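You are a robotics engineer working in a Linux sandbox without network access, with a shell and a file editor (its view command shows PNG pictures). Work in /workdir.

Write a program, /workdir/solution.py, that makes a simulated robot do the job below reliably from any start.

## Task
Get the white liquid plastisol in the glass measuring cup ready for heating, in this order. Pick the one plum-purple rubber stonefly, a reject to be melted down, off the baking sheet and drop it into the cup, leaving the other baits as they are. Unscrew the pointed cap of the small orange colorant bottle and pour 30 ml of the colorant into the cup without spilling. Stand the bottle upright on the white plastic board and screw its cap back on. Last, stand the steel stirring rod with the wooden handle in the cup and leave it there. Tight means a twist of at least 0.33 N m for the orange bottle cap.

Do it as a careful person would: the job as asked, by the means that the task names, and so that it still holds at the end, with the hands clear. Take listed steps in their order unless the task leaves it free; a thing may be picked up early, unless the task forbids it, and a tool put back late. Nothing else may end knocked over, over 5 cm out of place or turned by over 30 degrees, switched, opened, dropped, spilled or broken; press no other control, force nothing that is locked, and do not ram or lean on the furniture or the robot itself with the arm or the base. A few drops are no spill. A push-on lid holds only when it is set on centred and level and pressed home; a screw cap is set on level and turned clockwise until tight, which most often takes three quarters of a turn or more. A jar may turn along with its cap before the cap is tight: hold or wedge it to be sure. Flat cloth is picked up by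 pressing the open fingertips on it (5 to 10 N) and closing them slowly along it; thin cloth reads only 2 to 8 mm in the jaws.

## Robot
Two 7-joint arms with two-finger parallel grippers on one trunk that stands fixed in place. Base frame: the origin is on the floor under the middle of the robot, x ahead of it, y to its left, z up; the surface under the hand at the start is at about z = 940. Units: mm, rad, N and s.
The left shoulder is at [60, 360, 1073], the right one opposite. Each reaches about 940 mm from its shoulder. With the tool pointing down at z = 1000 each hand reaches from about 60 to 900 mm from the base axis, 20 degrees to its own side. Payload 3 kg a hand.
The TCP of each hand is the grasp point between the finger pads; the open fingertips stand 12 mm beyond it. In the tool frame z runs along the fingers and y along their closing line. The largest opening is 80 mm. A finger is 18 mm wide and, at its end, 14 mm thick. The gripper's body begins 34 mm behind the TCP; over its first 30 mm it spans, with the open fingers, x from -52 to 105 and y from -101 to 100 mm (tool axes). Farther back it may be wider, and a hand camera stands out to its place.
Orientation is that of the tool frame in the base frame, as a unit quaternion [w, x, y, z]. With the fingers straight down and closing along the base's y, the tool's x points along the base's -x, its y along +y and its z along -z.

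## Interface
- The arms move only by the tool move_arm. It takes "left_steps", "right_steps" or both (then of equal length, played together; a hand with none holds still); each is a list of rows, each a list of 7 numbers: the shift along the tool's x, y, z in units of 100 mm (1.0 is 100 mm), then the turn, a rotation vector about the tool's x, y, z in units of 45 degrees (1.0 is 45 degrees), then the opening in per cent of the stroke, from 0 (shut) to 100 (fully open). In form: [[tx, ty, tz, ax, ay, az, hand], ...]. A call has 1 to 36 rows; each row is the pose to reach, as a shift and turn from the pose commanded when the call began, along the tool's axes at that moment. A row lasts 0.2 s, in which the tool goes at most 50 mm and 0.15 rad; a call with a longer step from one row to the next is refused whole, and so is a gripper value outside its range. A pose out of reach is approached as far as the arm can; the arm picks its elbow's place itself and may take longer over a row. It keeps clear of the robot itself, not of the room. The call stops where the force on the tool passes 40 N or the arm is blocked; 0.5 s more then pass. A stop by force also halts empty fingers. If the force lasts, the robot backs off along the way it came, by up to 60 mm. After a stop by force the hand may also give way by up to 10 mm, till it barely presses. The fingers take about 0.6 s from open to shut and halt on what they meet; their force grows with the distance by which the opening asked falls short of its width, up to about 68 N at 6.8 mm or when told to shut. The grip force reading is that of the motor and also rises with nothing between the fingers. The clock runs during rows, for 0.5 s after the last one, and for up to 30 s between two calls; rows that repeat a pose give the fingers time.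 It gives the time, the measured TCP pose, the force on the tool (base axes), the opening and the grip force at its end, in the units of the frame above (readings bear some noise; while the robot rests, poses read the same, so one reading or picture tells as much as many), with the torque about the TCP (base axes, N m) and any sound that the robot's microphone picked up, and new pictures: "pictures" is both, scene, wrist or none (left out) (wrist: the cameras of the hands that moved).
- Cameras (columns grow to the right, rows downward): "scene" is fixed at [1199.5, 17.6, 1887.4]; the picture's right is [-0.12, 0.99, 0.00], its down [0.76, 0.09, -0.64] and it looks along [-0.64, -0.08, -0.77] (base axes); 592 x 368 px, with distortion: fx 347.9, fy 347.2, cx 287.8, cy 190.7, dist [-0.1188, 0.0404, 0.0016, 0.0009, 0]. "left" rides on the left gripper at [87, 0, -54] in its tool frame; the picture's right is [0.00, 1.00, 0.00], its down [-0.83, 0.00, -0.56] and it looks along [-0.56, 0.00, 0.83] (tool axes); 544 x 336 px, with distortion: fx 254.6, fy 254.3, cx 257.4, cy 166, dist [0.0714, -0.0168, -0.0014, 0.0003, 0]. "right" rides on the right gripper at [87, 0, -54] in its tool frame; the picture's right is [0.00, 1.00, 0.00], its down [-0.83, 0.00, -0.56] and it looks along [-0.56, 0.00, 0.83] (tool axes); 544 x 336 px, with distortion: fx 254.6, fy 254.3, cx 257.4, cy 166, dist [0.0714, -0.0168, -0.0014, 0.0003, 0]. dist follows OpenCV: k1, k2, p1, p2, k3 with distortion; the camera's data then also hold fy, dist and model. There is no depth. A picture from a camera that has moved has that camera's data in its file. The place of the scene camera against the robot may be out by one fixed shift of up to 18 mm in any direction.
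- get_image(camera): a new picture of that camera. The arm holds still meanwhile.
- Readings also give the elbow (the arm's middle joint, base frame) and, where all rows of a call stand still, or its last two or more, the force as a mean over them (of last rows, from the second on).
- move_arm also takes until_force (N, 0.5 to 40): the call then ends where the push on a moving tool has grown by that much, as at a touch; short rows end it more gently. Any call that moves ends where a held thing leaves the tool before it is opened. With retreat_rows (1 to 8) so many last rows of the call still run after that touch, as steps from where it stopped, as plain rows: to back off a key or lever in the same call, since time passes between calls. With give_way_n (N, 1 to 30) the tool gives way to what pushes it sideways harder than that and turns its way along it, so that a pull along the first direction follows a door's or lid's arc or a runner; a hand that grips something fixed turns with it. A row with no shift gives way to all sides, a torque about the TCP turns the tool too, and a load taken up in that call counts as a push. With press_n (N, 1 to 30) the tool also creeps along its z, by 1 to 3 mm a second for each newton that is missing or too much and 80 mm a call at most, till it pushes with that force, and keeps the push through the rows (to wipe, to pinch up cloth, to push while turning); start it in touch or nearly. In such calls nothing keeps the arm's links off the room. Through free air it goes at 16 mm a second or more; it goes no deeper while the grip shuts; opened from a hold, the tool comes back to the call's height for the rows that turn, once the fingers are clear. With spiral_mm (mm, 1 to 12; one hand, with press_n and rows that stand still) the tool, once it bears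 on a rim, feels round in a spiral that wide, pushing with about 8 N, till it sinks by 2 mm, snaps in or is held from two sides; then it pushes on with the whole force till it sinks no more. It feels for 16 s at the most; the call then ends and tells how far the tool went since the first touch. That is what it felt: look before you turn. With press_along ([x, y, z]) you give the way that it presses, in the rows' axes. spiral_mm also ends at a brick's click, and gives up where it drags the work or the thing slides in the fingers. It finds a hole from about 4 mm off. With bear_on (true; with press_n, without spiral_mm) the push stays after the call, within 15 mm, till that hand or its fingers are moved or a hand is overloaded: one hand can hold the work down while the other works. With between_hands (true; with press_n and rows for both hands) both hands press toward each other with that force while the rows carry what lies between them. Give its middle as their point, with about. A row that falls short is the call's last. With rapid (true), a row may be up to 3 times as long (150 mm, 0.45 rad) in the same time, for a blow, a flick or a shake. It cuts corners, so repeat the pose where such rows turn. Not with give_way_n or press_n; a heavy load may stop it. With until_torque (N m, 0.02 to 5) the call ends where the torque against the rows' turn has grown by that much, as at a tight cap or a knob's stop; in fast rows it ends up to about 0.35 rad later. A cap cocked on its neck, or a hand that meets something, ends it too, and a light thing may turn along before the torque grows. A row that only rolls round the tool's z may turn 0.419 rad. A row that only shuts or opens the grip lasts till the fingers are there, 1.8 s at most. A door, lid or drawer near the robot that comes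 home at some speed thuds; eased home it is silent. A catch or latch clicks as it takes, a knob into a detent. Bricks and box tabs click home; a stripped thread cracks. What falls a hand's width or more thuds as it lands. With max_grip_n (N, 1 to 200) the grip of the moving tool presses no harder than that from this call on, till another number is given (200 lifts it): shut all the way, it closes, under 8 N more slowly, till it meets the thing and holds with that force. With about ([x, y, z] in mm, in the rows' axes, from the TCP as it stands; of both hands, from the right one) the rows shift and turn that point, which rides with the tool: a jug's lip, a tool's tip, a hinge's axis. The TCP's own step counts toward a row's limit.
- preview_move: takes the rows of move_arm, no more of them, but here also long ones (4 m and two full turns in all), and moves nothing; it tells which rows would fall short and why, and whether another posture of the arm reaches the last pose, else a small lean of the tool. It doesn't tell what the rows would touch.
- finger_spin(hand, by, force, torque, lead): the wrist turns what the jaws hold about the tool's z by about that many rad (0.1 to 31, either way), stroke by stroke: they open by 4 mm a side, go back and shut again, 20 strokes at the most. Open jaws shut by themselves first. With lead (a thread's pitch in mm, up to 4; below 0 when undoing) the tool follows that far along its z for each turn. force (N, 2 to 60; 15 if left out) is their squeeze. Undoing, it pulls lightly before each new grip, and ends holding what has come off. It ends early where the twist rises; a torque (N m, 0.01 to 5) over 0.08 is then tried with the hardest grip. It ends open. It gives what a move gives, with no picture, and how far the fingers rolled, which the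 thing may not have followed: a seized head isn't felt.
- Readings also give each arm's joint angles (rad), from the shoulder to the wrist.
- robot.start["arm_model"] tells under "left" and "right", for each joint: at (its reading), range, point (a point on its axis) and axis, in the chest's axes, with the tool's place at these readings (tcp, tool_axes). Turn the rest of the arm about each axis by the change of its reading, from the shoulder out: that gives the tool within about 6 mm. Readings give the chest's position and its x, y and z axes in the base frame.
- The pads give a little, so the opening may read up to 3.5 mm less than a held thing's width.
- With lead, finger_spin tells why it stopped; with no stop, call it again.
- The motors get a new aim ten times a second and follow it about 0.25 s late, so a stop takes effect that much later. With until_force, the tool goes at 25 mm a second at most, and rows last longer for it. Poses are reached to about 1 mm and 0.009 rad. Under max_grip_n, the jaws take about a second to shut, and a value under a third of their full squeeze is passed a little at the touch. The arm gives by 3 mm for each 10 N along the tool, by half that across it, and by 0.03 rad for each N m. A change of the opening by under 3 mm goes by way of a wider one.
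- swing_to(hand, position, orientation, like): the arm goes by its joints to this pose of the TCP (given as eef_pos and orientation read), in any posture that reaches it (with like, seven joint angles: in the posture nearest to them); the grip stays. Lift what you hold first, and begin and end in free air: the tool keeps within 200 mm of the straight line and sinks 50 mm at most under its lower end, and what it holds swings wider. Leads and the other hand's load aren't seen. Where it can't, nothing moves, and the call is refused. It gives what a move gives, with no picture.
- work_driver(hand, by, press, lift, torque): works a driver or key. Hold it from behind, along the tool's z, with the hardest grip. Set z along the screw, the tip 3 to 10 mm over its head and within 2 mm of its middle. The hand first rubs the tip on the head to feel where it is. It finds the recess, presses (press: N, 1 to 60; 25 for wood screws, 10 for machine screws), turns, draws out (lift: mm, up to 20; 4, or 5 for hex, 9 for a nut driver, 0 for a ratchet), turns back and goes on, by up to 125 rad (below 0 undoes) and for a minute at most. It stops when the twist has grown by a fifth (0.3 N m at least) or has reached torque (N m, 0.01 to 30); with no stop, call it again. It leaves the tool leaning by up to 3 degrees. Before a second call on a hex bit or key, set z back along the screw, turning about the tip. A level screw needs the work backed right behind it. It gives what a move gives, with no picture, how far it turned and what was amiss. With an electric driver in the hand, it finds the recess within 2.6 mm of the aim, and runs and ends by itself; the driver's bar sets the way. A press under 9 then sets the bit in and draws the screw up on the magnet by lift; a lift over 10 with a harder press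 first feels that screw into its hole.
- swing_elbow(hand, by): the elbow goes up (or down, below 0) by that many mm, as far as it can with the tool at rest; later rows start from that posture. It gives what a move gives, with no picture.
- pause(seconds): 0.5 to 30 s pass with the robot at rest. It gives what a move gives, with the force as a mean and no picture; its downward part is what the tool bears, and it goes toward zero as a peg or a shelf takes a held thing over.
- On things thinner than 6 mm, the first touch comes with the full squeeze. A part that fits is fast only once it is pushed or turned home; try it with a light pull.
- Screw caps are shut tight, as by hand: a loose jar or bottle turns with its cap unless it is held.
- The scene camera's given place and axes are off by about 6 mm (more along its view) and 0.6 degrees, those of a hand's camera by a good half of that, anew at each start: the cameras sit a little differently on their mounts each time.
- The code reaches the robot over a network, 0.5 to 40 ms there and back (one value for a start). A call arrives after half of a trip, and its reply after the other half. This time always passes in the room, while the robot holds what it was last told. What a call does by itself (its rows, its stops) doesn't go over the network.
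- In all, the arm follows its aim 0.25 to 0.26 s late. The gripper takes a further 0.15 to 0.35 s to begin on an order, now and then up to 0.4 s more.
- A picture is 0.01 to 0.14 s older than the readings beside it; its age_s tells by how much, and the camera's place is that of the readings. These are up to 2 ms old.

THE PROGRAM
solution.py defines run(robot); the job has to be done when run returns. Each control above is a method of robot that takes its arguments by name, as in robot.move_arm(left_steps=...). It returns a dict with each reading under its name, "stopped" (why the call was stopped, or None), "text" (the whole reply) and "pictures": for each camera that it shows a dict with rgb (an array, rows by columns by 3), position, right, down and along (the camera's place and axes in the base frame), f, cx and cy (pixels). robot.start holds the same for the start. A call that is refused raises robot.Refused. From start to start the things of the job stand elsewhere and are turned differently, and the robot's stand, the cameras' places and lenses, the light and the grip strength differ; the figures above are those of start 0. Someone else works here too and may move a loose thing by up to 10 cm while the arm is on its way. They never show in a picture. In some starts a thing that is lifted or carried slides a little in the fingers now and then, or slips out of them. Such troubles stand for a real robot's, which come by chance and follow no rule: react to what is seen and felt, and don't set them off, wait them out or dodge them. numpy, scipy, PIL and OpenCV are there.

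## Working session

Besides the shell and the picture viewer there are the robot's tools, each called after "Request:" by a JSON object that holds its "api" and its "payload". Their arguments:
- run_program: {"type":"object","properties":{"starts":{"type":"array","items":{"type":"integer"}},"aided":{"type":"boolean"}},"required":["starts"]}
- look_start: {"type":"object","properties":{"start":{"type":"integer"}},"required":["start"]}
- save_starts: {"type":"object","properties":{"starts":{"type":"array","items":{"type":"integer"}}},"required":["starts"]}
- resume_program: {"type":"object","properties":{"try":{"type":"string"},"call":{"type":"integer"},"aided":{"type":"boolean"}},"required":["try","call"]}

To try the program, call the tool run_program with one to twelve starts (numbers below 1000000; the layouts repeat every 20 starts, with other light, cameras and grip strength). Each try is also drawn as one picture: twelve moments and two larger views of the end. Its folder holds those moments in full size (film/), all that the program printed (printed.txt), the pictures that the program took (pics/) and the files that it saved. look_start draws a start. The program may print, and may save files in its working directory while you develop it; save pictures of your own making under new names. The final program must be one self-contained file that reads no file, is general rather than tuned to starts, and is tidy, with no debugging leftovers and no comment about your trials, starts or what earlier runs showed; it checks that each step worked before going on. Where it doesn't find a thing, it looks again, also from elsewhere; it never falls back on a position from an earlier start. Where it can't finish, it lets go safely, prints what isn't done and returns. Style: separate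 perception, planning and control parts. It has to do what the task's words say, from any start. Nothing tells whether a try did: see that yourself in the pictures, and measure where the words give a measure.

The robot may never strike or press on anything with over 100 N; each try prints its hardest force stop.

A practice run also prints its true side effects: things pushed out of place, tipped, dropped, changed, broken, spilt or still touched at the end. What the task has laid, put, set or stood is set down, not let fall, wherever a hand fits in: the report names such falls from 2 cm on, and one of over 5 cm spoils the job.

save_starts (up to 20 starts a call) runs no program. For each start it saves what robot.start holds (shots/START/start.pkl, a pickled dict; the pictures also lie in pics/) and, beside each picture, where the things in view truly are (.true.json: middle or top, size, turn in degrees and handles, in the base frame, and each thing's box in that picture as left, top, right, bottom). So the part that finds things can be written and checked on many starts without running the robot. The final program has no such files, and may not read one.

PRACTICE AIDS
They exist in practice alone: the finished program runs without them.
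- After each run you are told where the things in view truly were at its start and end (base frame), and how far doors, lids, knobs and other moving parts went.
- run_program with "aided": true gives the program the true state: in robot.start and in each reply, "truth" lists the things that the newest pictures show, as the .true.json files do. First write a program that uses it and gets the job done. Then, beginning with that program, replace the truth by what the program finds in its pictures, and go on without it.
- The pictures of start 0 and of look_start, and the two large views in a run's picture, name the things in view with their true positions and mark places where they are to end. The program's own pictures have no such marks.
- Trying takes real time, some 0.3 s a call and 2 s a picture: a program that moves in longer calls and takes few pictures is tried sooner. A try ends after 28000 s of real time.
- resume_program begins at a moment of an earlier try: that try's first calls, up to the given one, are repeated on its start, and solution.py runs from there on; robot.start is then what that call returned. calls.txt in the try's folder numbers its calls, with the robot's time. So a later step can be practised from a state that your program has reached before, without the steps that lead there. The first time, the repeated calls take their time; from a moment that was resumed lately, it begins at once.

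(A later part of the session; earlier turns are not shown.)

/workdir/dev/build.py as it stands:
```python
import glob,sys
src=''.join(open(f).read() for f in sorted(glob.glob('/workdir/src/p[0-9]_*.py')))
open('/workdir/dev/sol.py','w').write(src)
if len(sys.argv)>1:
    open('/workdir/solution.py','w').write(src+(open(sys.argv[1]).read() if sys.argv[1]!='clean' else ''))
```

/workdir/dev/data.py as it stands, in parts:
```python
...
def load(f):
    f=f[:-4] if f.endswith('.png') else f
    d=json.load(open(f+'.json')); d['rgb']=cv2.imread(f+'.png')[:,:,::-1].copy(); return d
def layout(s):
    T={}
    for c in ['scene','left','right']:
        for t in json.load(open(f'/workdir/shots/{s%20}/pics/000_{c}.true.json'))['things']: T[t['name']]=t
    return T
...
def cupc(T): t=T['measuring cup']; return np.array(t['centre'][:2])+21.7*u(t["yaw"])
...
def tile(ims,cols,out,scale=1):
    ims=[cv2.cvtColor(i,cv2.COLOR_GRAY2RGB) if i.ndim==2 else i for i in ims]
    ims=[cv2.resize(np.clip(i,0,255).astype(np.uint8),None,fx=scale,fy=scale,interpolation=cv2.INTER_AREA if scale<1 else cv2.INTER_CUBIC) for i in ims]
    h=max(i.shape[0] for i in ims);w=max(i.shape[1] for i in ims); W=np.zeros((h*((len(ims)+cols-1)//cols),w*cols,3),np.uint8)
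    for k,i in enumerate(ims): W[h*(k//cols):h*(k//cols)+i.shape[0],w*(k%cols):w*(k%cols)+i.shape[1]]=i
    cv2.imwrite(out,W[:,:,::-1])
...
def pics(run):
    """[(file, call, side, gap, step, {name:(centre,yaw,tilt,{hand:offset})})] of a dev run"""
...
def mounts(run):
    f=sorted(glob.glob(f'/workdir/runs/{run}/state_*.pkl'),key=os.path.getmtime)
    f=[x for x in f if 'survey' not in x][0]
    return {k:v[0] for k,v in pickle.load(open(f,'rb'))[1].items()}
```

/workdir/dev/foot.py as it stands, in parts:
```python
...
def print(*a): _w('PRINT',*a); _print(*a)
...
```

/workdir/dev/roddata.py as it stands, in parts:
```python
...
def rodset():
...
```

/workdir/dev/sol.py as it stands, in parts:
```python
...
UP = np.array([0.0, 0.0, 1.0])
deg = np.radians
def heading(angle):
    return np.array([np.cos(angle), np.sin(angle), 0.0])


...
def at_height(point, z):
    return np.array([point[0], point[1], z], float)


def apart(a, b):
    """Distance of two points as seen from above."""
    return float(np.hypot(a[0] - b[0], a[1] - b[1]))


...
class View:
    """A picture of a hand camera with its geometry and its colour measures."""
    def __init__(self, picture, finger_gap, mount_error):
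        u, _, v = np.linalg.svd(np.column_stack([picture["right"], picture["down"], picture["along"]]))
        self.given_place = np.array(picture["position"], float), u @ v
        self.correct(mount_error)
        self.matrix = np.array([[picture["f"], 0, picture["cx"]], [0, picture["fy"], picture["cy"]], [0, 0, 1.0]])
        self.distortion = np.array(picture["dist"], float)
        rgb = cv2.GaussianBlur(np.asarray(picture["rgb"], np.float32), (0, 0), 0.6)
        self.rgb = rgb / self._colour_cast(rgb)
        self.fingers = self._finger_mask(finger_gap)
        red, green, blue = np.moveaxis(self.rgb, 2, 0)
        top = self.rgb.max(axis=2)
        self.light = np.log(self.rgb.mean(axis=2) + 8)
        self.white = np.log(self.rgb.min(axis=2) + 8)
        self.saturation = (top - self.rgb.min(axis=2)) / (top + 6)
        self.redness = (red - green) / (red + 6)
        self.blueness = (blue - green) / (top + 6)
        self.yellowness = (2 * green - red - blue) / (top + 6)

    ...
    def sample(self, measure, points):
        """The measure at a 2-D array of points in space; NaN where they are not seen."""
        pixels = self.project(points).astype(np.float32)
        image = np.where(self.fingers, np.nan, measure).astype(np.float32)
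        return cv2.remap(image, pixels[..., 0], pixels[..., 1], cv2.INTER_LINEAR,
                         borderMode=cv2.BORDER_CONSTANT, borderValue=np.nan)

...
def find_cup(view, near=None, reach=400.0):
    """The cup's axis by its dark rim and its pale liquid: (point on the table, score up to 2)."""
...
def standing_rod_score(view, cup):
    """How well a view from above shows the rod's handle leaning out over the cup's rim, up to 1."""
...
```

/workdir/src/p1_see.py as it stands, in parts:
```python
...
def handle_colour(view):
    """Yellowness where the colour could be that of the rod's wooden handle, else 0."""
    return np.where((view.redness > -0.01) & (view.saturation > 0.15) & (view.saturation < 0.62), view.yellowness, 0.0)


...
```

```bash
cd /workdir/dev; cat > r8.py <<'E'
from data import *
np.set_printoptions(precision=2,suppress=True,linewidth=200)
R=pickle.load(open('/tmp/rod.pkl','rb'))
A=np.array([r[3:] for r in R]); good=(np.abs(A[:,3])<15)&(np.abs(A[:,4])<8)&(np.abs(A[:,5])<8)
for r,g in zip(R,good):
    if (r[4]>0.85 and r[9]<290 and (not g or r[5]<0.66)) or (not g and r[5]>0.5): print(r[:4],np.array(r[4:]))
print([round(r[5],2) for r in R if r[2]=='stand_rod' and r[4]>0.9])
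E
python3 r8.py
cat > r9.py <<'E'
from data import *
import sol,time; from sol import *
np.set_printoptions(precision=2,suppress=True,linewidth=200); ims=[]
for d in sorted(glob.glob('/workdir/runs/0[12][159]_*')):
    run=os.path.basename(d)
    try: P=pics(run); M=mounts(run)
    except Exception: continue
    c=np.r_[cupc(layout(int(run[9:]))),940]; out=[]
    for f,n,side,gap,step,T in P:
        v=View(load(f),gap,M[side])
        if side=='left' and apart(v.origin,c)<60 and v.origin[2]>1240 and step in('stand_rod','drop_fly'):
            st='rod' in T and T['rod'][2]>30; out.append((n,st,round(standing_rod_score(v,c),2),round(find_cup(v,c,100.)[1],2),round(apart(find_cup(v,c,100.)[0],c),1)))
            if st: ims.append(load(f)['rgb'][60:280,150:370])
    print(run,out)
tile(ims,7,'/tmp/a.png')
E
python3 r9.py
```

```text
('015_start101', 16, 'survey', 1275) [   0.      0.53 -314.7   276.51   99.    395.95]
('015_start105', 16, 'survey', 1273) [   0.      0.53  327.3  -395.12  -91.5   485.6 ]
('021_start104', 185, 'stand_rod', 1285) [   0.34    0.54  351.26 -154.81  -77.    209.02]
('021_start104', 199, 'stand_rod', 1265) [   0.08    0.52  351.66 -161.    -76.5   383.13]
('021_start104', 207, 'stand_rod', 1264) [   0.07    0.52  351.28 -157.99  -76.5   384.66]
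('021_start104', 209, 'stand_rod', 1285) [   0.34    0.5   349.4  -153.22  -76.    208.29]
('021_start106', 17, 'survey', 1269) [   0.      0.53  323.79 -420.76  -96.    507.24]
('021_start111', 150, 'stand_rod', 1188) [  0.7    0.5   75.47   6.73  -8.   147.35]
('021_start114', 146, 'stand_rod', 1329) [  1.     0.31  50.01 -20.64  15.   155.63]
('021_start114', 158, 'stand_rod', 1326) [  1.     0.41  -2.08   9.91  -4.5  149.56]
('021_start114', 180, 'stand_rod', 1326) [  1.     0.51  -2.36   9.87  -4.5  151.51]
('021_start116', 17, 'survey', 1270) [   0.      0.5   325.57 -388.3   -92.    490.91]
('021_start117', 17, 'survey', 1266) [   0.      0.52  325.95 -390.71  -92.5   489.04]
('021_start117', 142, 'stand_rod', 1322) [  1.     0.41   0.88   0.65  -1.5  164.68]
[0.96, 0.96, 0.98, 0.83, 0.98, 0.84, 0.98, 0.82, 0.98, 0.84, 0.98, 0.82, 0.96, 0.9, 0.84, 0.67, 0.85, 0.7, 0.85, 0.67, 0.82, 0.67, 0.82, 0.69, 0.92, 0.94, 0.98, 0.98, 0.96, 0.98, 0.9, 0.96, 0.98, 0.84, 0.9, 0.99, 0.99, 0.84, 0.67, 0.99, 0.99, 0.74, 0.94, 0.99, 0.94, 0.31, 0.94, 0.41, 0.99, 0.51, 0.69, 0.96, 0.41]
015_start101 [(32, False, 0.38, 1.84, 2.5), (39, False, 0.37, 1.83, 2.2), (118, True, 0.08, 0.11, 61.5), (125, True, 1.0, 0.63, 2.5), (128, True, 1.0, 1.78, 2.1)]
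015_start102 [(32, False, 0.49, 1.69, 1.0), (39, False, 0.49, 1.69, 1.6), (118, True, 0.21, 0.11, 51.7), (125, True, 1.0, 0.59, 3.0), (128, True, 1.0, 1.71, 1.5)]
015_start104 [(32, False, 0.37, 1.8, 1.1), (39, False, 0.5, 1.82, 1.1)]
015_start105 [(32, False, 0.33, 1.81, 0.7), (39, False, 0.37, 1.79, 0.7), (116, True, 0.23, 0.11, 127.1), (123, True, 0.82, 0.61, 2.2), (126, True, 0.85, 1.71, 1.0)]
015_start108 [(32, False, 0.43, 1.73, 2.5), (39, False, 0.42, 1.73, 2.5), (117, True, 0.13, 0.07, 124.5), (124, True, 1.0, 0.52, 105.2), (127, True, 1.0, 1.72, 2.2)]
015_start110 [(34, False, 0.47, 1.78, 2.1), (41, False, 0.41, 1.79, 2.5)]
015_start112 [(32, False, 0.39, 1.82, 1.6), (39, False, 0.38, 1.82, 1.5)]
015_start118 [(32, False, 0.34, 1.84, 1.8), (39, False, 0.32, 1.84, 1.6)]
015_start119 [(34, False, 0.29, 1.84, 0.5), (41, False, 0.27, 1.83, 0.5)]
019_start103 [(35, False, 0.45, 1.8, 1.0), (42, False, 0.34, 1.8, 0.5), (149, True, 0.2, 0.2, 138.9), (156, True, 0.83, 0.49, 1.5), (159, True, 0.86, 1.54, 0.5)]
021_start104 [(36, False, 0.31, 1.79, 1.1), (43, False, 0.47, 1.8, 1.1)]
021_start106 [(36, False, 0.28, 1.82, 1.6), (43, False, 0.27, 1.81, 1.6), (180, True, 0.29, 0.09, 54.2), (187, True, 1.0, 0.46, 99.3), (190, True, 1.0, 1.68, 2.5)]
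021_start107 [(35, False, 0.35, 1.85, 0.5), (42, False, 0.38, 1.84, 0.7), (163, True, 0.21, 0.13, 142.3), (170, True, 0.83, 0.56, 2.8), (173, True, 0.89, 1.72, 1.1)]
021_start109 [(35, False, 0.27, 1.84, 1.1), (42, False, 0.28, 1.83, 0.5), (159, True, 0.18, 0.52, 83.1), (169, True, 1.0, 1.77, 0.5)]
021_start110 [(36, False, 0.41, 1.78, 2.5), (43, False, 0.42, 1.78, 1.8), (181, True, 0.42, 0.04, 33.2), (188, True, 1.0, 0.43, 116.1), (191, True, 1.0, 1.69, 1.8)]
021_start111 [(33, False, 0.39, 1.81, 2.1), (40, False, 0.43, 1.82, 2.5), (202, True, 0.09, 0.09, 122.4), (209, True, 0.96, 0.54, 103.8), (212, True, 0.94, 1.46, 2.8)]
021_start112 [(36, False, 0.47, 1.83, 1.0), (43, False, 0.49, 1.81, 1.0), (167, True, 0.22, 0.1, 139.1), (174, True, 0.89, 0.38, 116.5), (177, True, 0.85, 1.72, 1.5)]
021_start113 [(44, False, 0.38, 1.76, 0.5), (51, False, 0.36, 1.75, 0.5), (167, True, 0.06, 0.27, 123.4), (174, True, 1.0, 0.5, 117.0), (177, True, 1.0, 1.73, 1.0)]
021_start114 [(38, False, 0.46, 1.82, 1.6), (45, False, 0.48, 1.82, 1.5), (146, False, 0.32, 1.66, 1.0), (152, False, 0.33, 1.67, 1.0), (158, False, 0.5, 1.65, 0.7), (174, False, 0.39, 1.66, 1.0), (180, False, 0.56, 1.66, 1.1)]
021_start115 [(33, False, 0.35, 1.84, 1.4), (40, False, 0.4, 1.84, 1.1), (159, True, 0.12, 0.07, 57.9), (166, True, 0.91, 0.54, 1.1), (169, True, 0.93, 1.74, 1.4)]
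021_start116 [(38, False, 0.33, 1.86, 2.1), (45, False, 0.33, 1.86, 1.6), (157, True, 0.2, 0.09, 135.7), (164, True, 0.95, 0.51, 2.7), (167, True, 0.98, 1.72, 2.5)]
021_start117 [(35, False, 0.52, 1.71, 1.5), (42, False, 0.54, 1.69, 1.6), (155, True, 0.1, 0.16, 148.1), (162, True, 1.0, 0.58, 2.1), (165, True, 1.0, 1.66, 1.4)]
```

View /tmp/a.png

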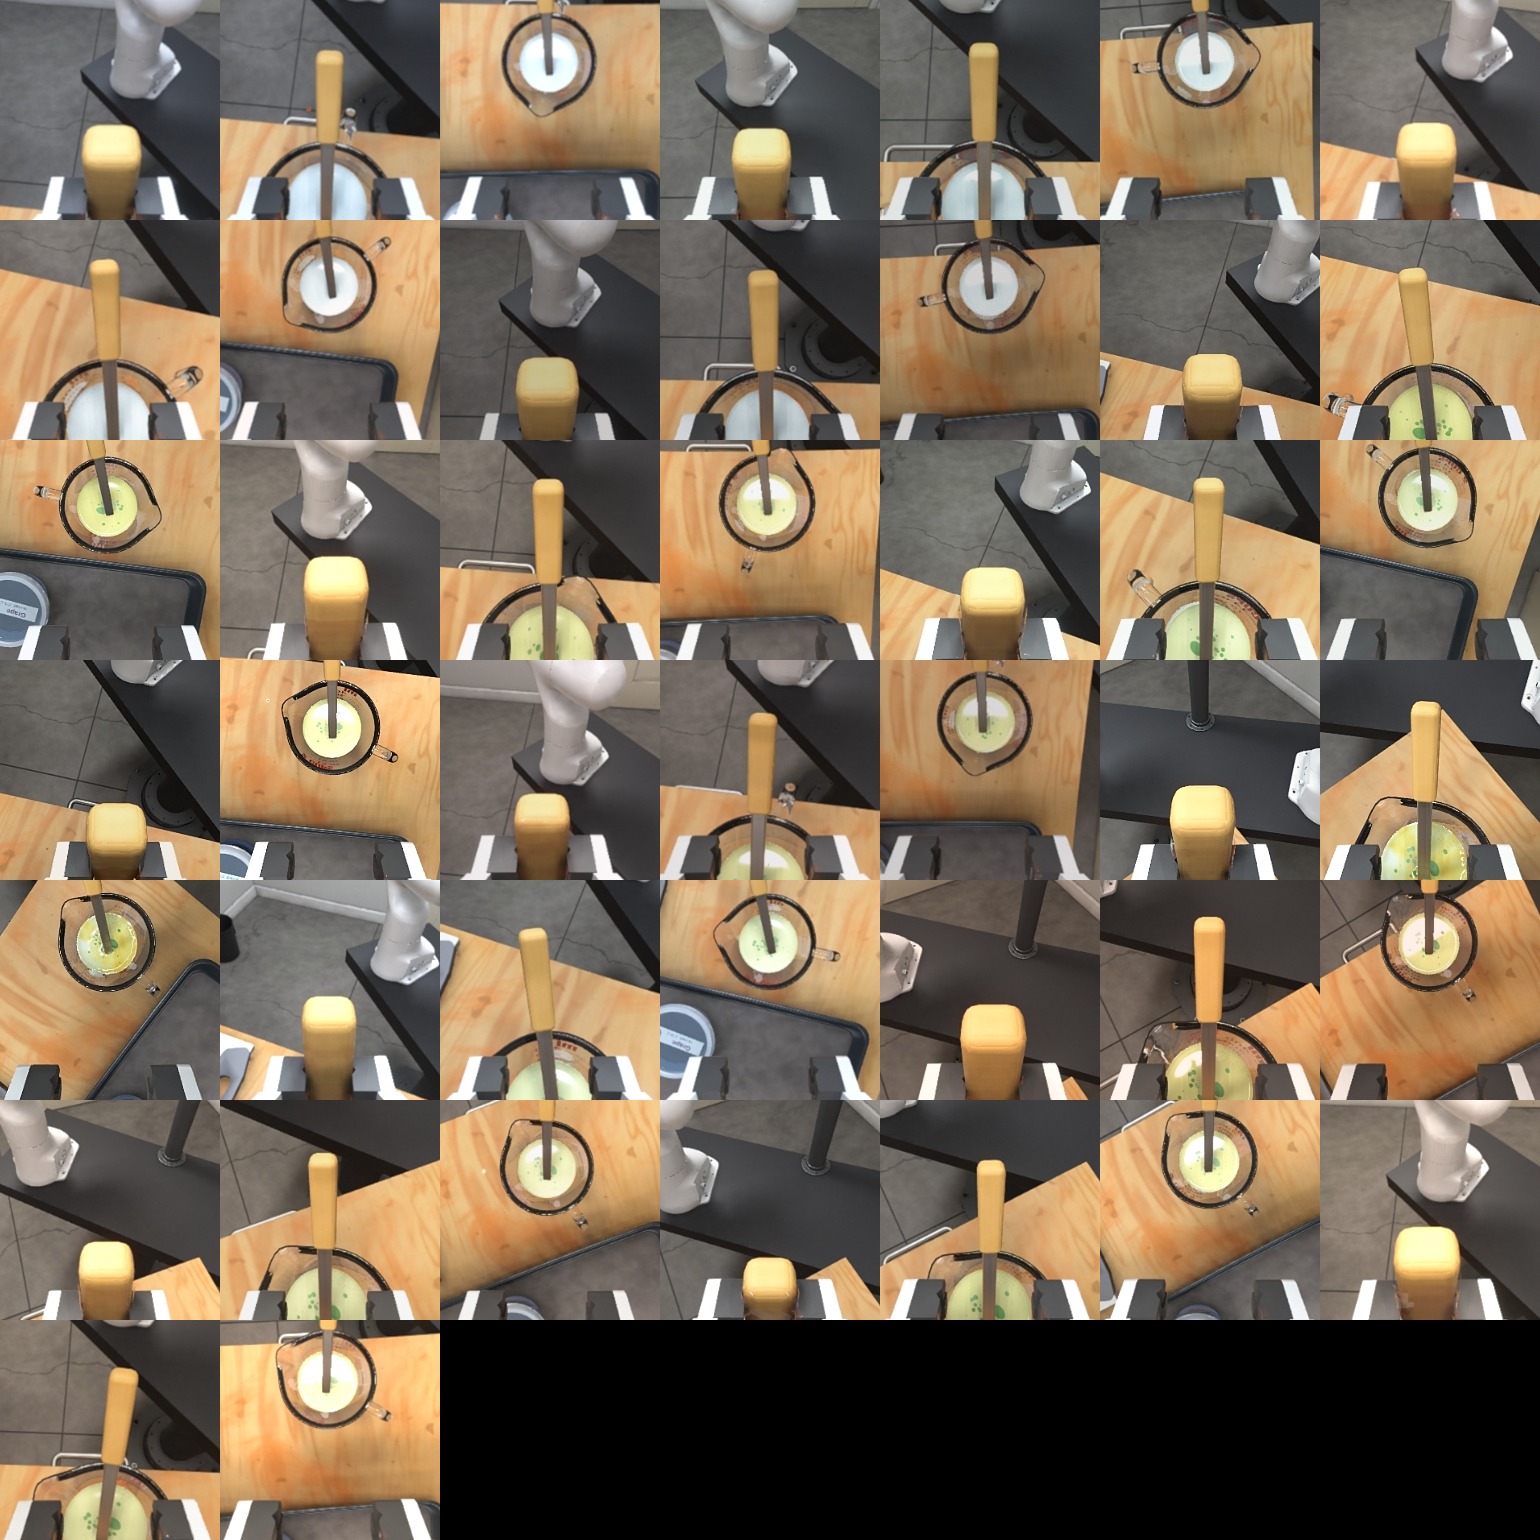

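```bash
cd /workdir/dev; cat > r10.py <<'E'
from roddata import *
import sol; from sol import *
np.set_printoptions(precision=2,suppress=True,linewidth=200)
rows=[]
for run,f,n,side,gap,step,m,(c,yaw) in rodset():
    v=View(load(f),gap,m); h=heading(deg(yaw)); j=at_height(c-39*h,952); a=np.cross(UP,h)
    G=j+np.arange(-62,-10,1.)[None,:,None]*h+np.arange(-4,5,1.)[:,None,None]*a
    r=v.sample(v.redness,G)
    if np.isfinite(r).all() and v.origin[2]>1150:
        rows.append((np.median(r),np.median(v.sample(v.saturation,G)),np.median(v.sample(v.yellowness,G))))
        if rows[-1][0]<0.01: print(run,n,np.array(rows[-1]),[np.median(v.sample(v.rgb[...,k],G)).round() for k in range(3)])
print(np.percentile(rows,[0,2,10,50,90,98,100],axis=0))
E
python3 r10.py | sed 's/np.float32//g' | tail -25
```

```text
015_start104 118 [0.01 0.29 0.27] [(237.0), (235.0), (167.0)]
015_start105 12 [-0.    0.28  0.28] [(243.0), (243.0), (172.0)]
021_start104 13 [0.01 0.28 0.27] [(237.0), (236.0), (169.0)]
021_start104 187 [-0.01  0.3   0.3 ] [(237.0), (239.0), (167.0)]
021_start104 195 [-0.02  0.3   0.31] [(237.0), (241.0), (168.0)]
021_start114 15 [-0.02  0.29  0.31] [(243.0), (249.0), (176.0)]
021_start114 19 [-0.06  0.25  0.3 ] [(243.0), (257.0), (190.0)]
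021_start114 146 [-0.06  0.23  0.28] [(240.0), (255.0), (196.0)]
021_start114 152 [-0.01  0.24  0.25] [(240.0), (241.0), (181.0)]
021_start114 158 [-0.06  0.19  0.25] [(239.0), (255.0), (206.0)]
021_start114 180 [-0.06  0.17  0.23] [(240.0), (255.0), (210.0)]
021_start115 15 [0.01 0.29 0.27] [(239.0), (237.0), (168.0)]
021_start117 13 [-0.01  0.29  0.29] [(233.0), (234.0), (165.0)]
021_start117 142 [-0.04  0.28  0.31] [(232.0), (241.0), (172.0)]
022_start114 15 [-0.02  0.29  0.31] [(243.0), (248.0), (175.0)]
022_start114 19 [-0.06  0.25  0.3 ] [(243.0), (257.0), (190.0)]
[[-0.06  0.17 -0.2 ]
 [-0.06  0.25  0.03]
 [ 0.02  0.29  0.12]
 [ 0.11  0.39  0.16]
 [ 0.18  0.48  0.26]
 [ 0.2   0.5   0.31]
 [ 0.51  0.8   0.31]]
```

```bash
cd /workdir && sed -i 's/(view.redness > -0.01) & (view.saturation > 0.15)/(view.redness > -0.12) \& (view.saturation > 0.08)/' src/p1_see.py && python3 dev/build.py && cd dev && cat > r11.py <<'E'
from data import *
import sol,time; from sol import *
np.set_printoptions(precision=2,suppress=True,linewidth=200); ims=[]
rs=np.random.RandomState(0)
for d in sorted(glob.glob('/workdir/runs/021_*')):
    run=os.path.basename(d); P=pics(run); M=mounts(run); c=np.r_[cupc(layout(int(run[9:]))),940]
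    F=[p for p in P if p[4]=='drop_fly']; Q=[p for p in P if p[4]=='pour']; out=[]
    for f,n,side,gap,step,T in (F[-2],Q[1]):
        v=View(load(f),gap,M[side]); a,q=find_cup(v,c,8.); a2,q2=find_cup(v,c,130.)
        false=max(find_cup(v,c+rs.uniform(22,100)*heading(rs.uniform(0,6.3)),8.)[1] for _ in range(25))
        out.append('%.2f d%.1f far%.0f false %.2f'%(q,apart(a,c),apart(a2,c),false))
    print(run,out); ims+=[load(F[-4][0])['rgb'][150:,150:370],load(F[-2][0])['rgb'][150:,150:370],load(F[-1][0])['rgb'][150:,150:370]]
tile(ims,6,'/tmp/a.png')
E
python3 r11.py
```

```text
021_start104 ['1.28 d2.5 far2 false 1.02', '1.03 d1.0 far1 false 0.51']
021_start106 ['1.19 d3.0 far3 false 0.63', '1.01 d5.0 far5 false 0.52']
021_start107 ['1.20 d1.4 far1 false 0.75', '0.83 d2.1 far2 false 0.50']
021_start109 ['1.18 d1.4 far1 false 0.64', '1.08 d1.6 far2 false 0.67']
021_start110 ['1.21 d0.0 far0 false 0.79', '1.04 d1.1 far1 false 0.53']
021_start111 ['1.25 d4.9 far5 false 0.86', '1.00 d4.2 far4 false 0.48']
021_start112 ['1.04 d2.1 far2 false 0.59', '0.93 d2.2 far2 false 0.54']
021_start113 ['1.20 d2.5 far2 false 0.81', '1.03 d2.1 far2 false 0.51']
021_start114 ['1.11 d1.1 far1 false 0.86', '1.00 d2.5 far3 false 0.69']
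021_start115 ['1.14 d4.0 far4 false 0.54', '1.16 d2.2 far2 false 0.76']
021_start116 ['1.19 d4.7 far5 false 0.59', '1.08 d4.2 far4 false 0.63']
021_start117 ['1.15 d2.7 far3 false 0.75', '0.94 d4.7 far5 false 0.53']
```

View /tmp/a.png

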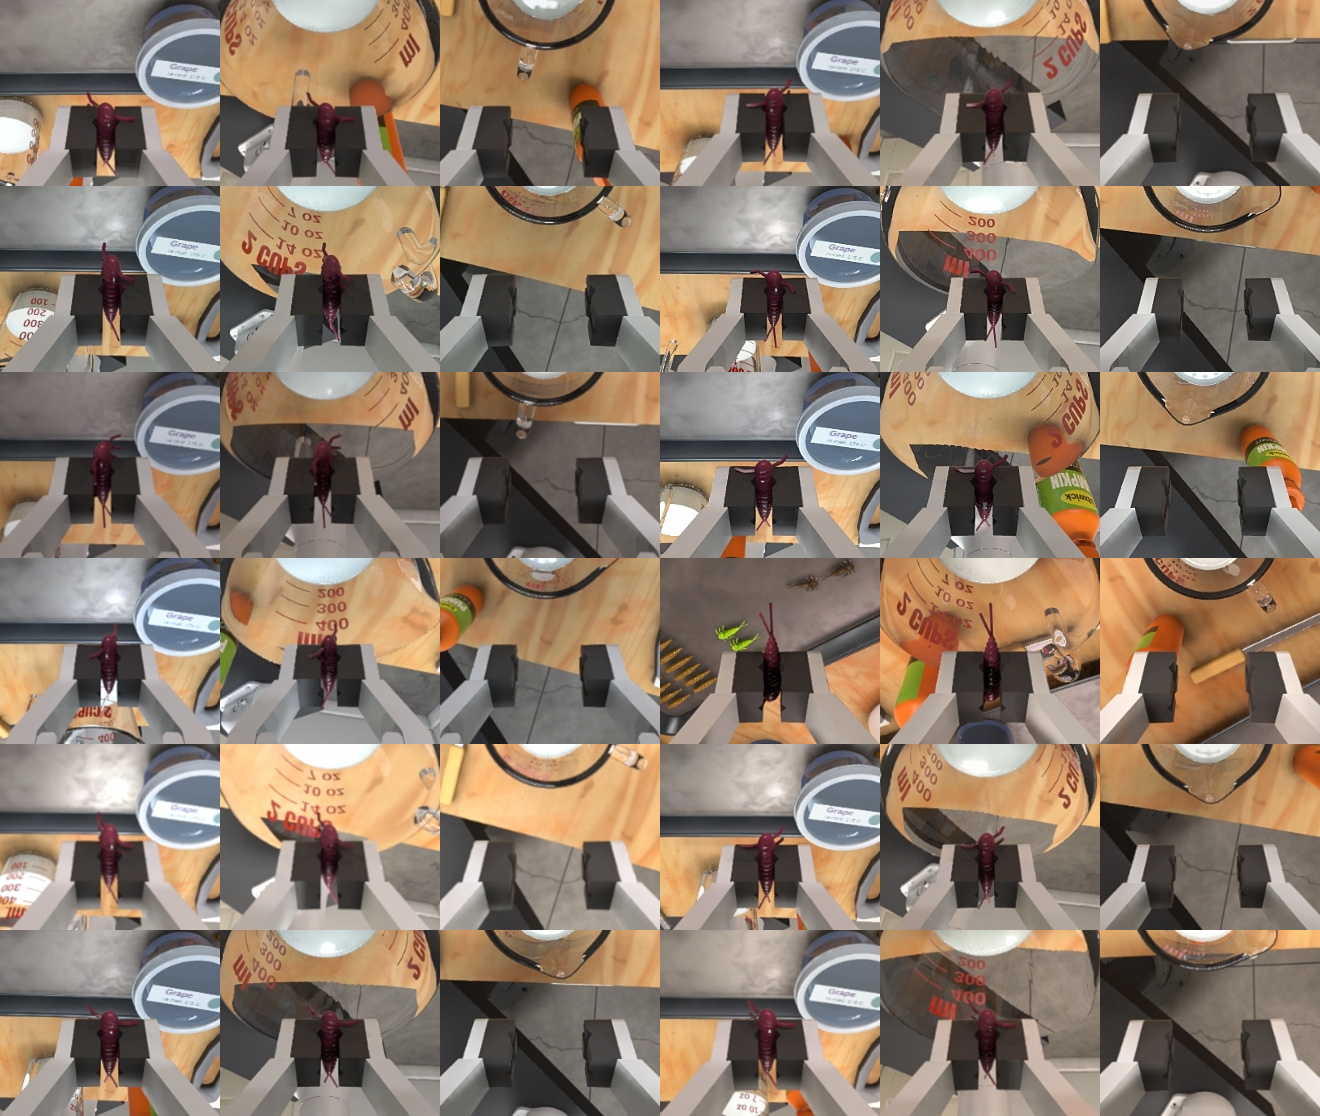

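```bash
cd /workdir && python3 - <<'E'
import pickle
d=pickle.load(open('runs/021_start114/state_stand_rod.pkl','rb'))
print({k:(v if not isinstance(v,(dict,str)) else type(v)) for k,v in d[2].items() if 'left' not in k and 'chest' not in k})
E
grep -h "unscrew \[\|\] screw \|cap seated\|\] mouth\|cap set\|\] stood\|standing" runs/021_*/log.txt | sed 's/^\[[^]]*\] //' | cut -c1-150 | sort | awk '{k=$1" "$2; print}' | cut -c1-130 | grep -v "^cap set" | sed "s/'strokes: 3', 'stopped: it has come off its thread and is still held'//"; grep -h "fingers rolled: [0-9]" runs/021_*/log.txt | sed 's/.*rolled: \([0-9.]*\).*/\1/' | tr '\n' ' '
```

```text
{'stopped': None, 'text': <class 'str'>, 'clock': 627.0, 'right_eef_pos': [450.0, -360.0, 1269.7], 'right_orientation': [0.002, 0.0, 1.0, 0.0], 'right_contact_force': [-0.4, -0.6, 0.5], 'right_moment': [0.01, -0.01, 0.0], 'right_finger_gap': 48.1, 'right_gripper_force': 0.2, 'right_joint angles': [-0.026, -0.508, 0.019, 2.066, 0.01, 1.58, -0.009], 'right_elbow': [-21.1, -356.2, 1388.6], 'arm_model': <class 'dict'>, "right joints allow a turn about the tool's z of": [2.443, -3.491], 'taken': <class 'str'>, 'right_mean force': [0.06, -0.04, -0.07], 'fingers rolled': 4.817, 'strokes': 4, 'stopped in row 8 (right hand)': <class 'str'>, 'stopped in row 4 (right hand)': <class 'str'>, 'the right tool went since the first touch': [-4.7, 0.2, -4.5], 'stopped in row 3 (right hand)': <class 'str'>}
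PRINT Not done: standing the rod in the cup. Reason: the fingers have not got the rod's handle.
PRINT Not done: standing the rod in the cup. Reason: the rod is not to be seen.
cap seated [  0.45   3.45 132.7 ]
cap seated [  0.53   3.35 132.9 ]
cap seated [  2.42   3.09 133.7 ]
cap seated [ -1.99   0.11 133.1 ]
cap seated [ -2.54  -4.69 133.9 ]
cap seated [ -4.08   0.99 135.4 ]
mouth [ -0.13  -5.29 138.3 ]
mouth [ -3.17  -4.15 138.4 ]
mouth [ -3.69  -2.69 138.2 ]
mouth [ -3.78  -5.31 138.5 ]
mouth [ -4.14  -3.98 138.5 ]
mouth [ -4.38  -3.29 138.6 ]
mouth [ -4.48  -4.61 139.9 ]
mouth [ -4.54  -2.89 138.5 ]
mouth [ -4.85  -4.05 138.4 ]
mouth [ -4.96  -3.04 138.5 ]
mouth [ -5.27  -3.94 138.1 ]
mouth [ -5.34  -3.71 140.  ]
screw [  0.06  -0.61 133.7 ] 56.8
screw [  0.34   0.56 131.  ] 36.7
screw [  0.56  -1.49 130.8 ] 37.0
screw [  0.57  -0.09 130.8 ] 37.0
screw [ -0.07  -1.34 130.7 ] 36.7
screw [ -0.24  -0.48 131.8 ] 37.1
screw [ -0.45   0.45 130.9 ] 37.0
screw [ -0.77   0.85 130.6 ] 37.1
screw [ -0.88   0.49 131.8 ] 36.9
screw [ -1.08  -0.09 131.5 ] 37.1
screw [ -1.39   0.21 130.7 ] 37.1
screw [ -4.18   0.59 131.6 ] 37.1
standing [ 624.73 -155.61  951.  ] -0.67
standing [ 647.54 -208.01  951.  ] -3.33
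standing [ 649.98 -211.01  951.  ] 0.36
standing [ 674.76 -236.16  951.  ] 0.84
standing [ 684.24 -244.99  951.  ] -0.71
standing [ 685.94 -174.22  951.  ] 1.48
standing [ 686.15 -249.75  951.  ] 2.62
standing [ 694.48 -186.19  951.  ] 2.06
standing [ 695.07 -255.55  951.  ] 2.49
standing [ 698.08 -183.59  951.  ] 1.56
standing [ 728.77 -217.06  951.  ] -5.2
standing [ 730.79 -217.71  951.  ] 0.81
stood True [ 0.2   0.12 -0.7 ] [0.57 0.93 0.25 1.18 2.38 0.58 0.47]
stood True [ 0.43  0.25 -0.4 ] [0.53 0.7  0.25 1.56 2.64 0.68 0.23]
stood True [ 0.54 -0.42 -1.  ] [0.54 0.94 0.23 1.14 2.37 0.57 0.49]
stood True [ 0.73  0.37 -2.1 ] [0.55 0.82 0.24 1.35 2.42 0.64 0.42]
stood True [ 0.73 -1.   -0.7 ] [0.53 0.7  0.23 1.55 2.5  0.72 0.35]
stood True [ 1.33  0.31 -2.5 ] [0.57 0.88 0.25 1.25 2.57 0.55 0.29]
stood True [ 1.95 -0.34 -0.3 ] [0.5  0.74 0.22 1.47 2.63 0.65 0.27]
stood True [-0.25 -0.93 -1.9 ] [ 0.66  0.59  0.25  1.78 -2.29  1.1  -0.67]
stood True [-0.4  0.2 -1.7] [0.48 0.7  0.23 1.55 2.65 0.68 0.24]
stood True [-0.56 -0.71 -0.3 ] [0.54 0.93 0.21 1.17 2.38 0.59 0.49]
stood True [-0.88  1.31  0.6 ] [0.58 0.86 0.23 1.26 2.57 0.56 0.31]
stood True [-1.53 -1.07 -0.8 ] [0.5  0.74 0.23 1.48 2.65 0.66 0.24]
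unscrew ['fingers rolled: -4.712', ] [-0.2 -0.6 82.2]
unscrew ['fingers rolled: -4.887', ] [ 0.5  0.  82.5]
unscrew ['fingers rolled: -6.981', ] [ 0.1  0.6 82.5]
unscrew ['fingers rolled: -7.679', ] [-0.7  0.1 82.7]
unscrew ['fingers rolled: -7.854', 'strokes: 4', 'stopped: it has come off its thread and is still held'] [ 0.   0.1 82.2]
unscrew ['fingers rolled: -7.854', 'strokes: 4', 'stopped: it has come off its thread and is still held'] [ 0.   0.9 83.1]
unscrew ['fingers rolled: -7.854', 'strokes: 4', 'stopped: it has come off its thread and is still held'] [ 0.3  2.  82.4]
unscrew ['fingers rolled: -7.854', 'strokes: 4', 'stopped: it has come off its thread and is still held'] [ 0.3 -0.3 82.2]
unscrew ['fingers rolled: -7.854', 'strokes: 4', 'stopped: it has come off its thread and is still held'] [ 0.5 -0.3 83.7]
unscrew ['fingers rolled: -7.854', 'strokes: 4', 'stopped: it has come off its thread and is still held'] [-0.3  0.8 84.1]
unscrew ['fingers rolled: -7.854', 'strokes: 4', 'stopped: it has come off its thread and is still held'] [-0.4  0.3 82.1]
unscrew ['fingers rolled: -7.854', 'strokes: 4', 'stopped: it has come off its thread and is still held'] [-0.8  0.9 83.5]
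4.8 4.625 4.8 4.8 4.643 4.171 4.608 4.8 4.817 4.346 4.835 4.8 
```

```bash
cd /workdir && wc -l src/*.py dev/foot.py dev/build.py && cat src/p0_head.py && cat src/p3_hand.py
```

```text
   59 src/p0_head.py
  451 src/p1_see.py
  313 src/p2_plan.py
  159 src/p3_hand.py
  445 src/p4_job.py
   66 dev/foot.py
    5 dev/build.py
 1498 total
"""Get the plastisol in the measuring cup ready for heating.

The plum stonefly is dropped into the cup, 30 ml of colorant are poured in, the bottle is stood
on the board and capped, and the stirring rod is stood in the cup. Units: mm, rad, N and s.
"""
from dataclasses import dataclass
from itertools import combinations, product

import cv2
import numpy as np
from scipy import ndimage
from scipy.optimize import least_squares
from scipy.spatial.transform import Rotation

# Sizes of the things; heights are given above what they stand on.
TABLE_Z = 940.0
CUP_HEIGHT, CUP_RIM_RADIUS, CUP_FLOOR = 116.0, 53.0, 4.0
LIQUID_HEIGHT, LIQUID_RADIUS = 37.0, 41.5
TUB_HEIGHT, TUB_RADIUS = 65.0, 57.0
BOARD_HEIGHT, BOARD_WIDTH = 11.0, 225.0
SHEET_RIM, FLY_HEIGHT = 25.0, 8.0
ROD_STEEL, ROD_HANDLE, ROD_AXIS_HEIGHT = 150.0, 72.0, 8.0
BOTTLE_RADIUS, MOUTH_HEIGHT, MOUTH_RADIUS, BOTTLE_HEIGHT = 22.0, 126.0, 9.2, 161.0
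BODY_OUTLINE = [(20.5, 0), (22, 3), (22, 96), (21.2, 99), (17.6, 103.5), (10.9, 111), (9.2, 113.2), (12.3, 113.6),
                (12.3, 114.7), (9.2, 115.1)]
NECK_OUTLINE = [(MOUTH_RADIUS, MOUTH_HEIGHT)]
CAP_OUTLINE = [(11.8, 118.5), (11.8, 128.3), (11, 129), (5, 129), (1.3, BOTTLE_HEIGHT)]

CAMERA_IN_TOOL = np.array([87.0, 0.0, -54.0])
CAMERA_AXES_IN_TOOL = np.array([[0.0, -0.83, -0.56], [1.0, 0.0, 0.0], [0.0, -0.56, 0.83]])
UP = np.array([0.0, 0.0, 1.0])
deg = np.radians


def heading(angle):
    return np.array([np.cos(angle), np.sin(angle), 0.0])


def bearing(vector):
    return float(np.arctan2(vector[1], vector[0]))


def wrap(angle):
    return (angle + np.pi) % (2 * np.pi) - np.pi


def at_height(point, z):
    return np.array([point[0], point[1], z], float)


def apart(a, b):
    """Distance of two points as seen from above."""
    return float(np.hypot(a[0] - b[0], a[1] - b[1]))


def turned(rotation_vector):
    return Rotation.from_rotvec(rotation_vector).as_matrix()


# ========================================= Control ==========================================

ROW_TIME, WIDE_OPEN = 0.2, 80.0


class Setback(Exception):
    """Something did not go as planned."""


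class Rig:
    """The robot and its newest readings."""

    def __init__(self, robot):
        self.robot, self.reading = robot, dict(robot.start)

    def call(self, control, **arguments):
        try:
            reply = getattr(self.robot, control)(**arguments)
        except self.robot.Refused as refusal:
            raise Setback(f"{control} was refused: {refusal}") from refusal
        self.reading.update(reply)
        return reply


class Hand:
    """One arm with its gripper and its camera."""

    def __init__(self, rig, side):
        self.rig, self.side = rig, side
        self.model = ArmModel(rig.reading, side)
        self.mount_error, self.opening, self.near_yaw = np.zeros(6), WIDE_OPEN, 0.0

    def read(self, name):
        return np.array(self.rig.reading[f"{self.side}_{name}"], float)

    @property
    def gap(self):
        return float(self.read("finger_gap"))

    @property
    def position(self):
        return self.read("eef_pos")

    @property
    def axes(self):
        return Rotation.from_quat(np.roll(self.read("orientation"), -1)).as_matrix()

    @property
    def pose(self):
        axes = self.axes
        yaw = self.near_yaw + wrap(bearing(axes[:, 1]) - np.pi / 2 - self.near_yaw)
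        return Pose(self.position, yaw, float(np.arctan2(axes[2, 0], -axes[2, 2])))

    def play(self, path, **options):
        """Play the poses, one a row. Returns why the robot stopped on the way, or None."""
        while path:
            position, axes, rows = self.position, self.axes, []
            for pose in path[:36]:
                turn = Rotation.from_matrix(axes.T @ pose.axes).as_rotvec()
                if np.linalg.norm(turn) > 2.0:
                    break
                rows.append(np.r_[(pose.position - position) @ axes / 100, turn / deg(45), 100 * self.opening / WIDE_OPEN].tolist())
            reply = self.rig.call("move_arm", **{f"{self.side}_steps": rows}, **options)
            self.near_yaw, path = path[len(rows) // 2].yaw, path[len(rows):]
            if reply["stopped"]:
                return reply["stopped"]
        return None

    def line(self, poses, speed, turn_speed):
        path = [self.pose]
        for pose in poses:
            last = path[-1]
            time = max(np.linalg.norm(pose.position - last.position) / speed,
                       np.hypot(pose.yaw - last.yaw, pose.tilt - last.tilt) / turn_speed)
            count = int(time / ROW_TIME) + 1
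            path += [last.towards(pose, (row + 1) / count) for row in range(count)]
        return path[1:] + path[-1:]

    def move(self, *poses, speed=210.0, turn_speed=0.6, slack=8.0):
        """Go through the poses on straight lines, ending within slack of the last."""
        stop = self.play(self.line(poses, speed, turn_speed))
        miss = np.linalg.norm(self.position - poses[-1].position)
        if stop or miss > slack:
            raise Setback(f"the {self.side} hand ended {miss:.0f} mm short ({stop or 'out of reach'})")

    def reach(self, *poses, **speeds):
        """Move, and then make up for the small miss that a long move leaves."""
        self.move(*poses, **speeds)
        for _ in range(3):
            if np.linalg.norm(self.position - poses[-1].position) > 0.7:
                self.move(poses[-1])

    def swing(self, pose, joints):
        """Go by the joints to the pose, into the posture nearest to the given one."""
        orientation = np.roll(Rotation.from_matrix(pose.axes).as_quat(), 1)
        reply = self.rig.call("swing_to", hand=self.side, position=pose.position.tolist(),
                              orientation=orientation.tolist(), like=joints.tolist())
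        self.near_yaw = pose.yaw
        if reply["stopped"]:
            raise Setback(f"the {self.side} arm was stopped ({reply['stopped']})")

    def feel(self, *poses, force=4.0, speed=20.0, turn_speed=0.2):
        """Go slowly through the poses till the hand touches something; returns whether it did."""
        stop = self.play(self.line(poses, speed, turn_speed), until_force=force)
        if stop and "force" not in stop:
            raise Setback(f"the {self.side} hand was stopped ({stop})")
        return bool(stop)

    def spiral(self, force, width):
        """Press along the fingers and feel round for a hole."""
        self.rig.call("move_arm", **{f"{self.side}_steps": [[0.0] * 6 + [100 * self.opening / WIDE_OPEN]] * 3},
                      press_n=force, spiral_mm=width)

    def grip(self, opening, force=200.0):
        """Bring the fingers to the opening (0 shuts them on what is there); returns their gap."""
        self.opening = opening
        self.rig.call("move_arm", **{f"{self.side}_steps": [[0.0] * 6 + [100 * opening / WIDE_OPEN]]}, max_grip_n=force)
        return self.gap

    def release(self, opening):
        """Ease the grip and then open it in two steps, so that the pads do not flick what they held."""
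        self.grip(min(self.grip(0.0, 4.0) + 6, opening))
        if opening > self.opening + 3:
            self.grip(opening)

    def spin(self, by, force, torque):
        """Turn a cap along its thread; returns the robot's account of it."""
        reply = self.rig.call("finger_spin", hand=self.side, by=by, force=force, torque=torque, lead=np.copysign(3.0, by))
        self.near_yaw = self.model.outward(self.position) + self.model.mirror * self.read("joint angles")[6]
        return reply["text"]

    def look(self):
        return View(self.rig.call("get_image", camera=self.side)["pictures"][self.side], self.gap, self.mount_error)

    def rise(self, z=TRAVEL_Z):
        if self.position[2] < z - 5:
            self.move(self.pose.at(z), speed=150.0, slack=8.0 + z - TRAVEL_Z)

    def look_from(self, place, yaw, tilt):
        self.rise()
        self.move(camera_pose(place, yaw, tilt), slack=60.0)
        return self.look()

    def look_down(self, place):
        return self.look_from(place, *plan_look_down(self.model, place, self.pose.yaw))

    def park(self):
        """Take the arm out of the other's way, with its elbow up."""
        rest = Pose(np.array([450.0, self.model.mirror * 360.0, TABLE_Z + 330]), 0.0)
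        if np.linalg.norm(self.position - rest.position) > 20:
            self.rise(TRAVEL_Z + 110)
            self.swing(rest, self.model.solve(rest))

    def weigh(self, seconds):
        """The weight that the hand bears, as a mean over that time."""
        pauses = int(np.ceil(seconds / 30))
        return -np.mean([self.rig.call("pause", seconds=seconds / pauses)[f"{self.side}_mean force"][2] for _ in range(pauses)])
```

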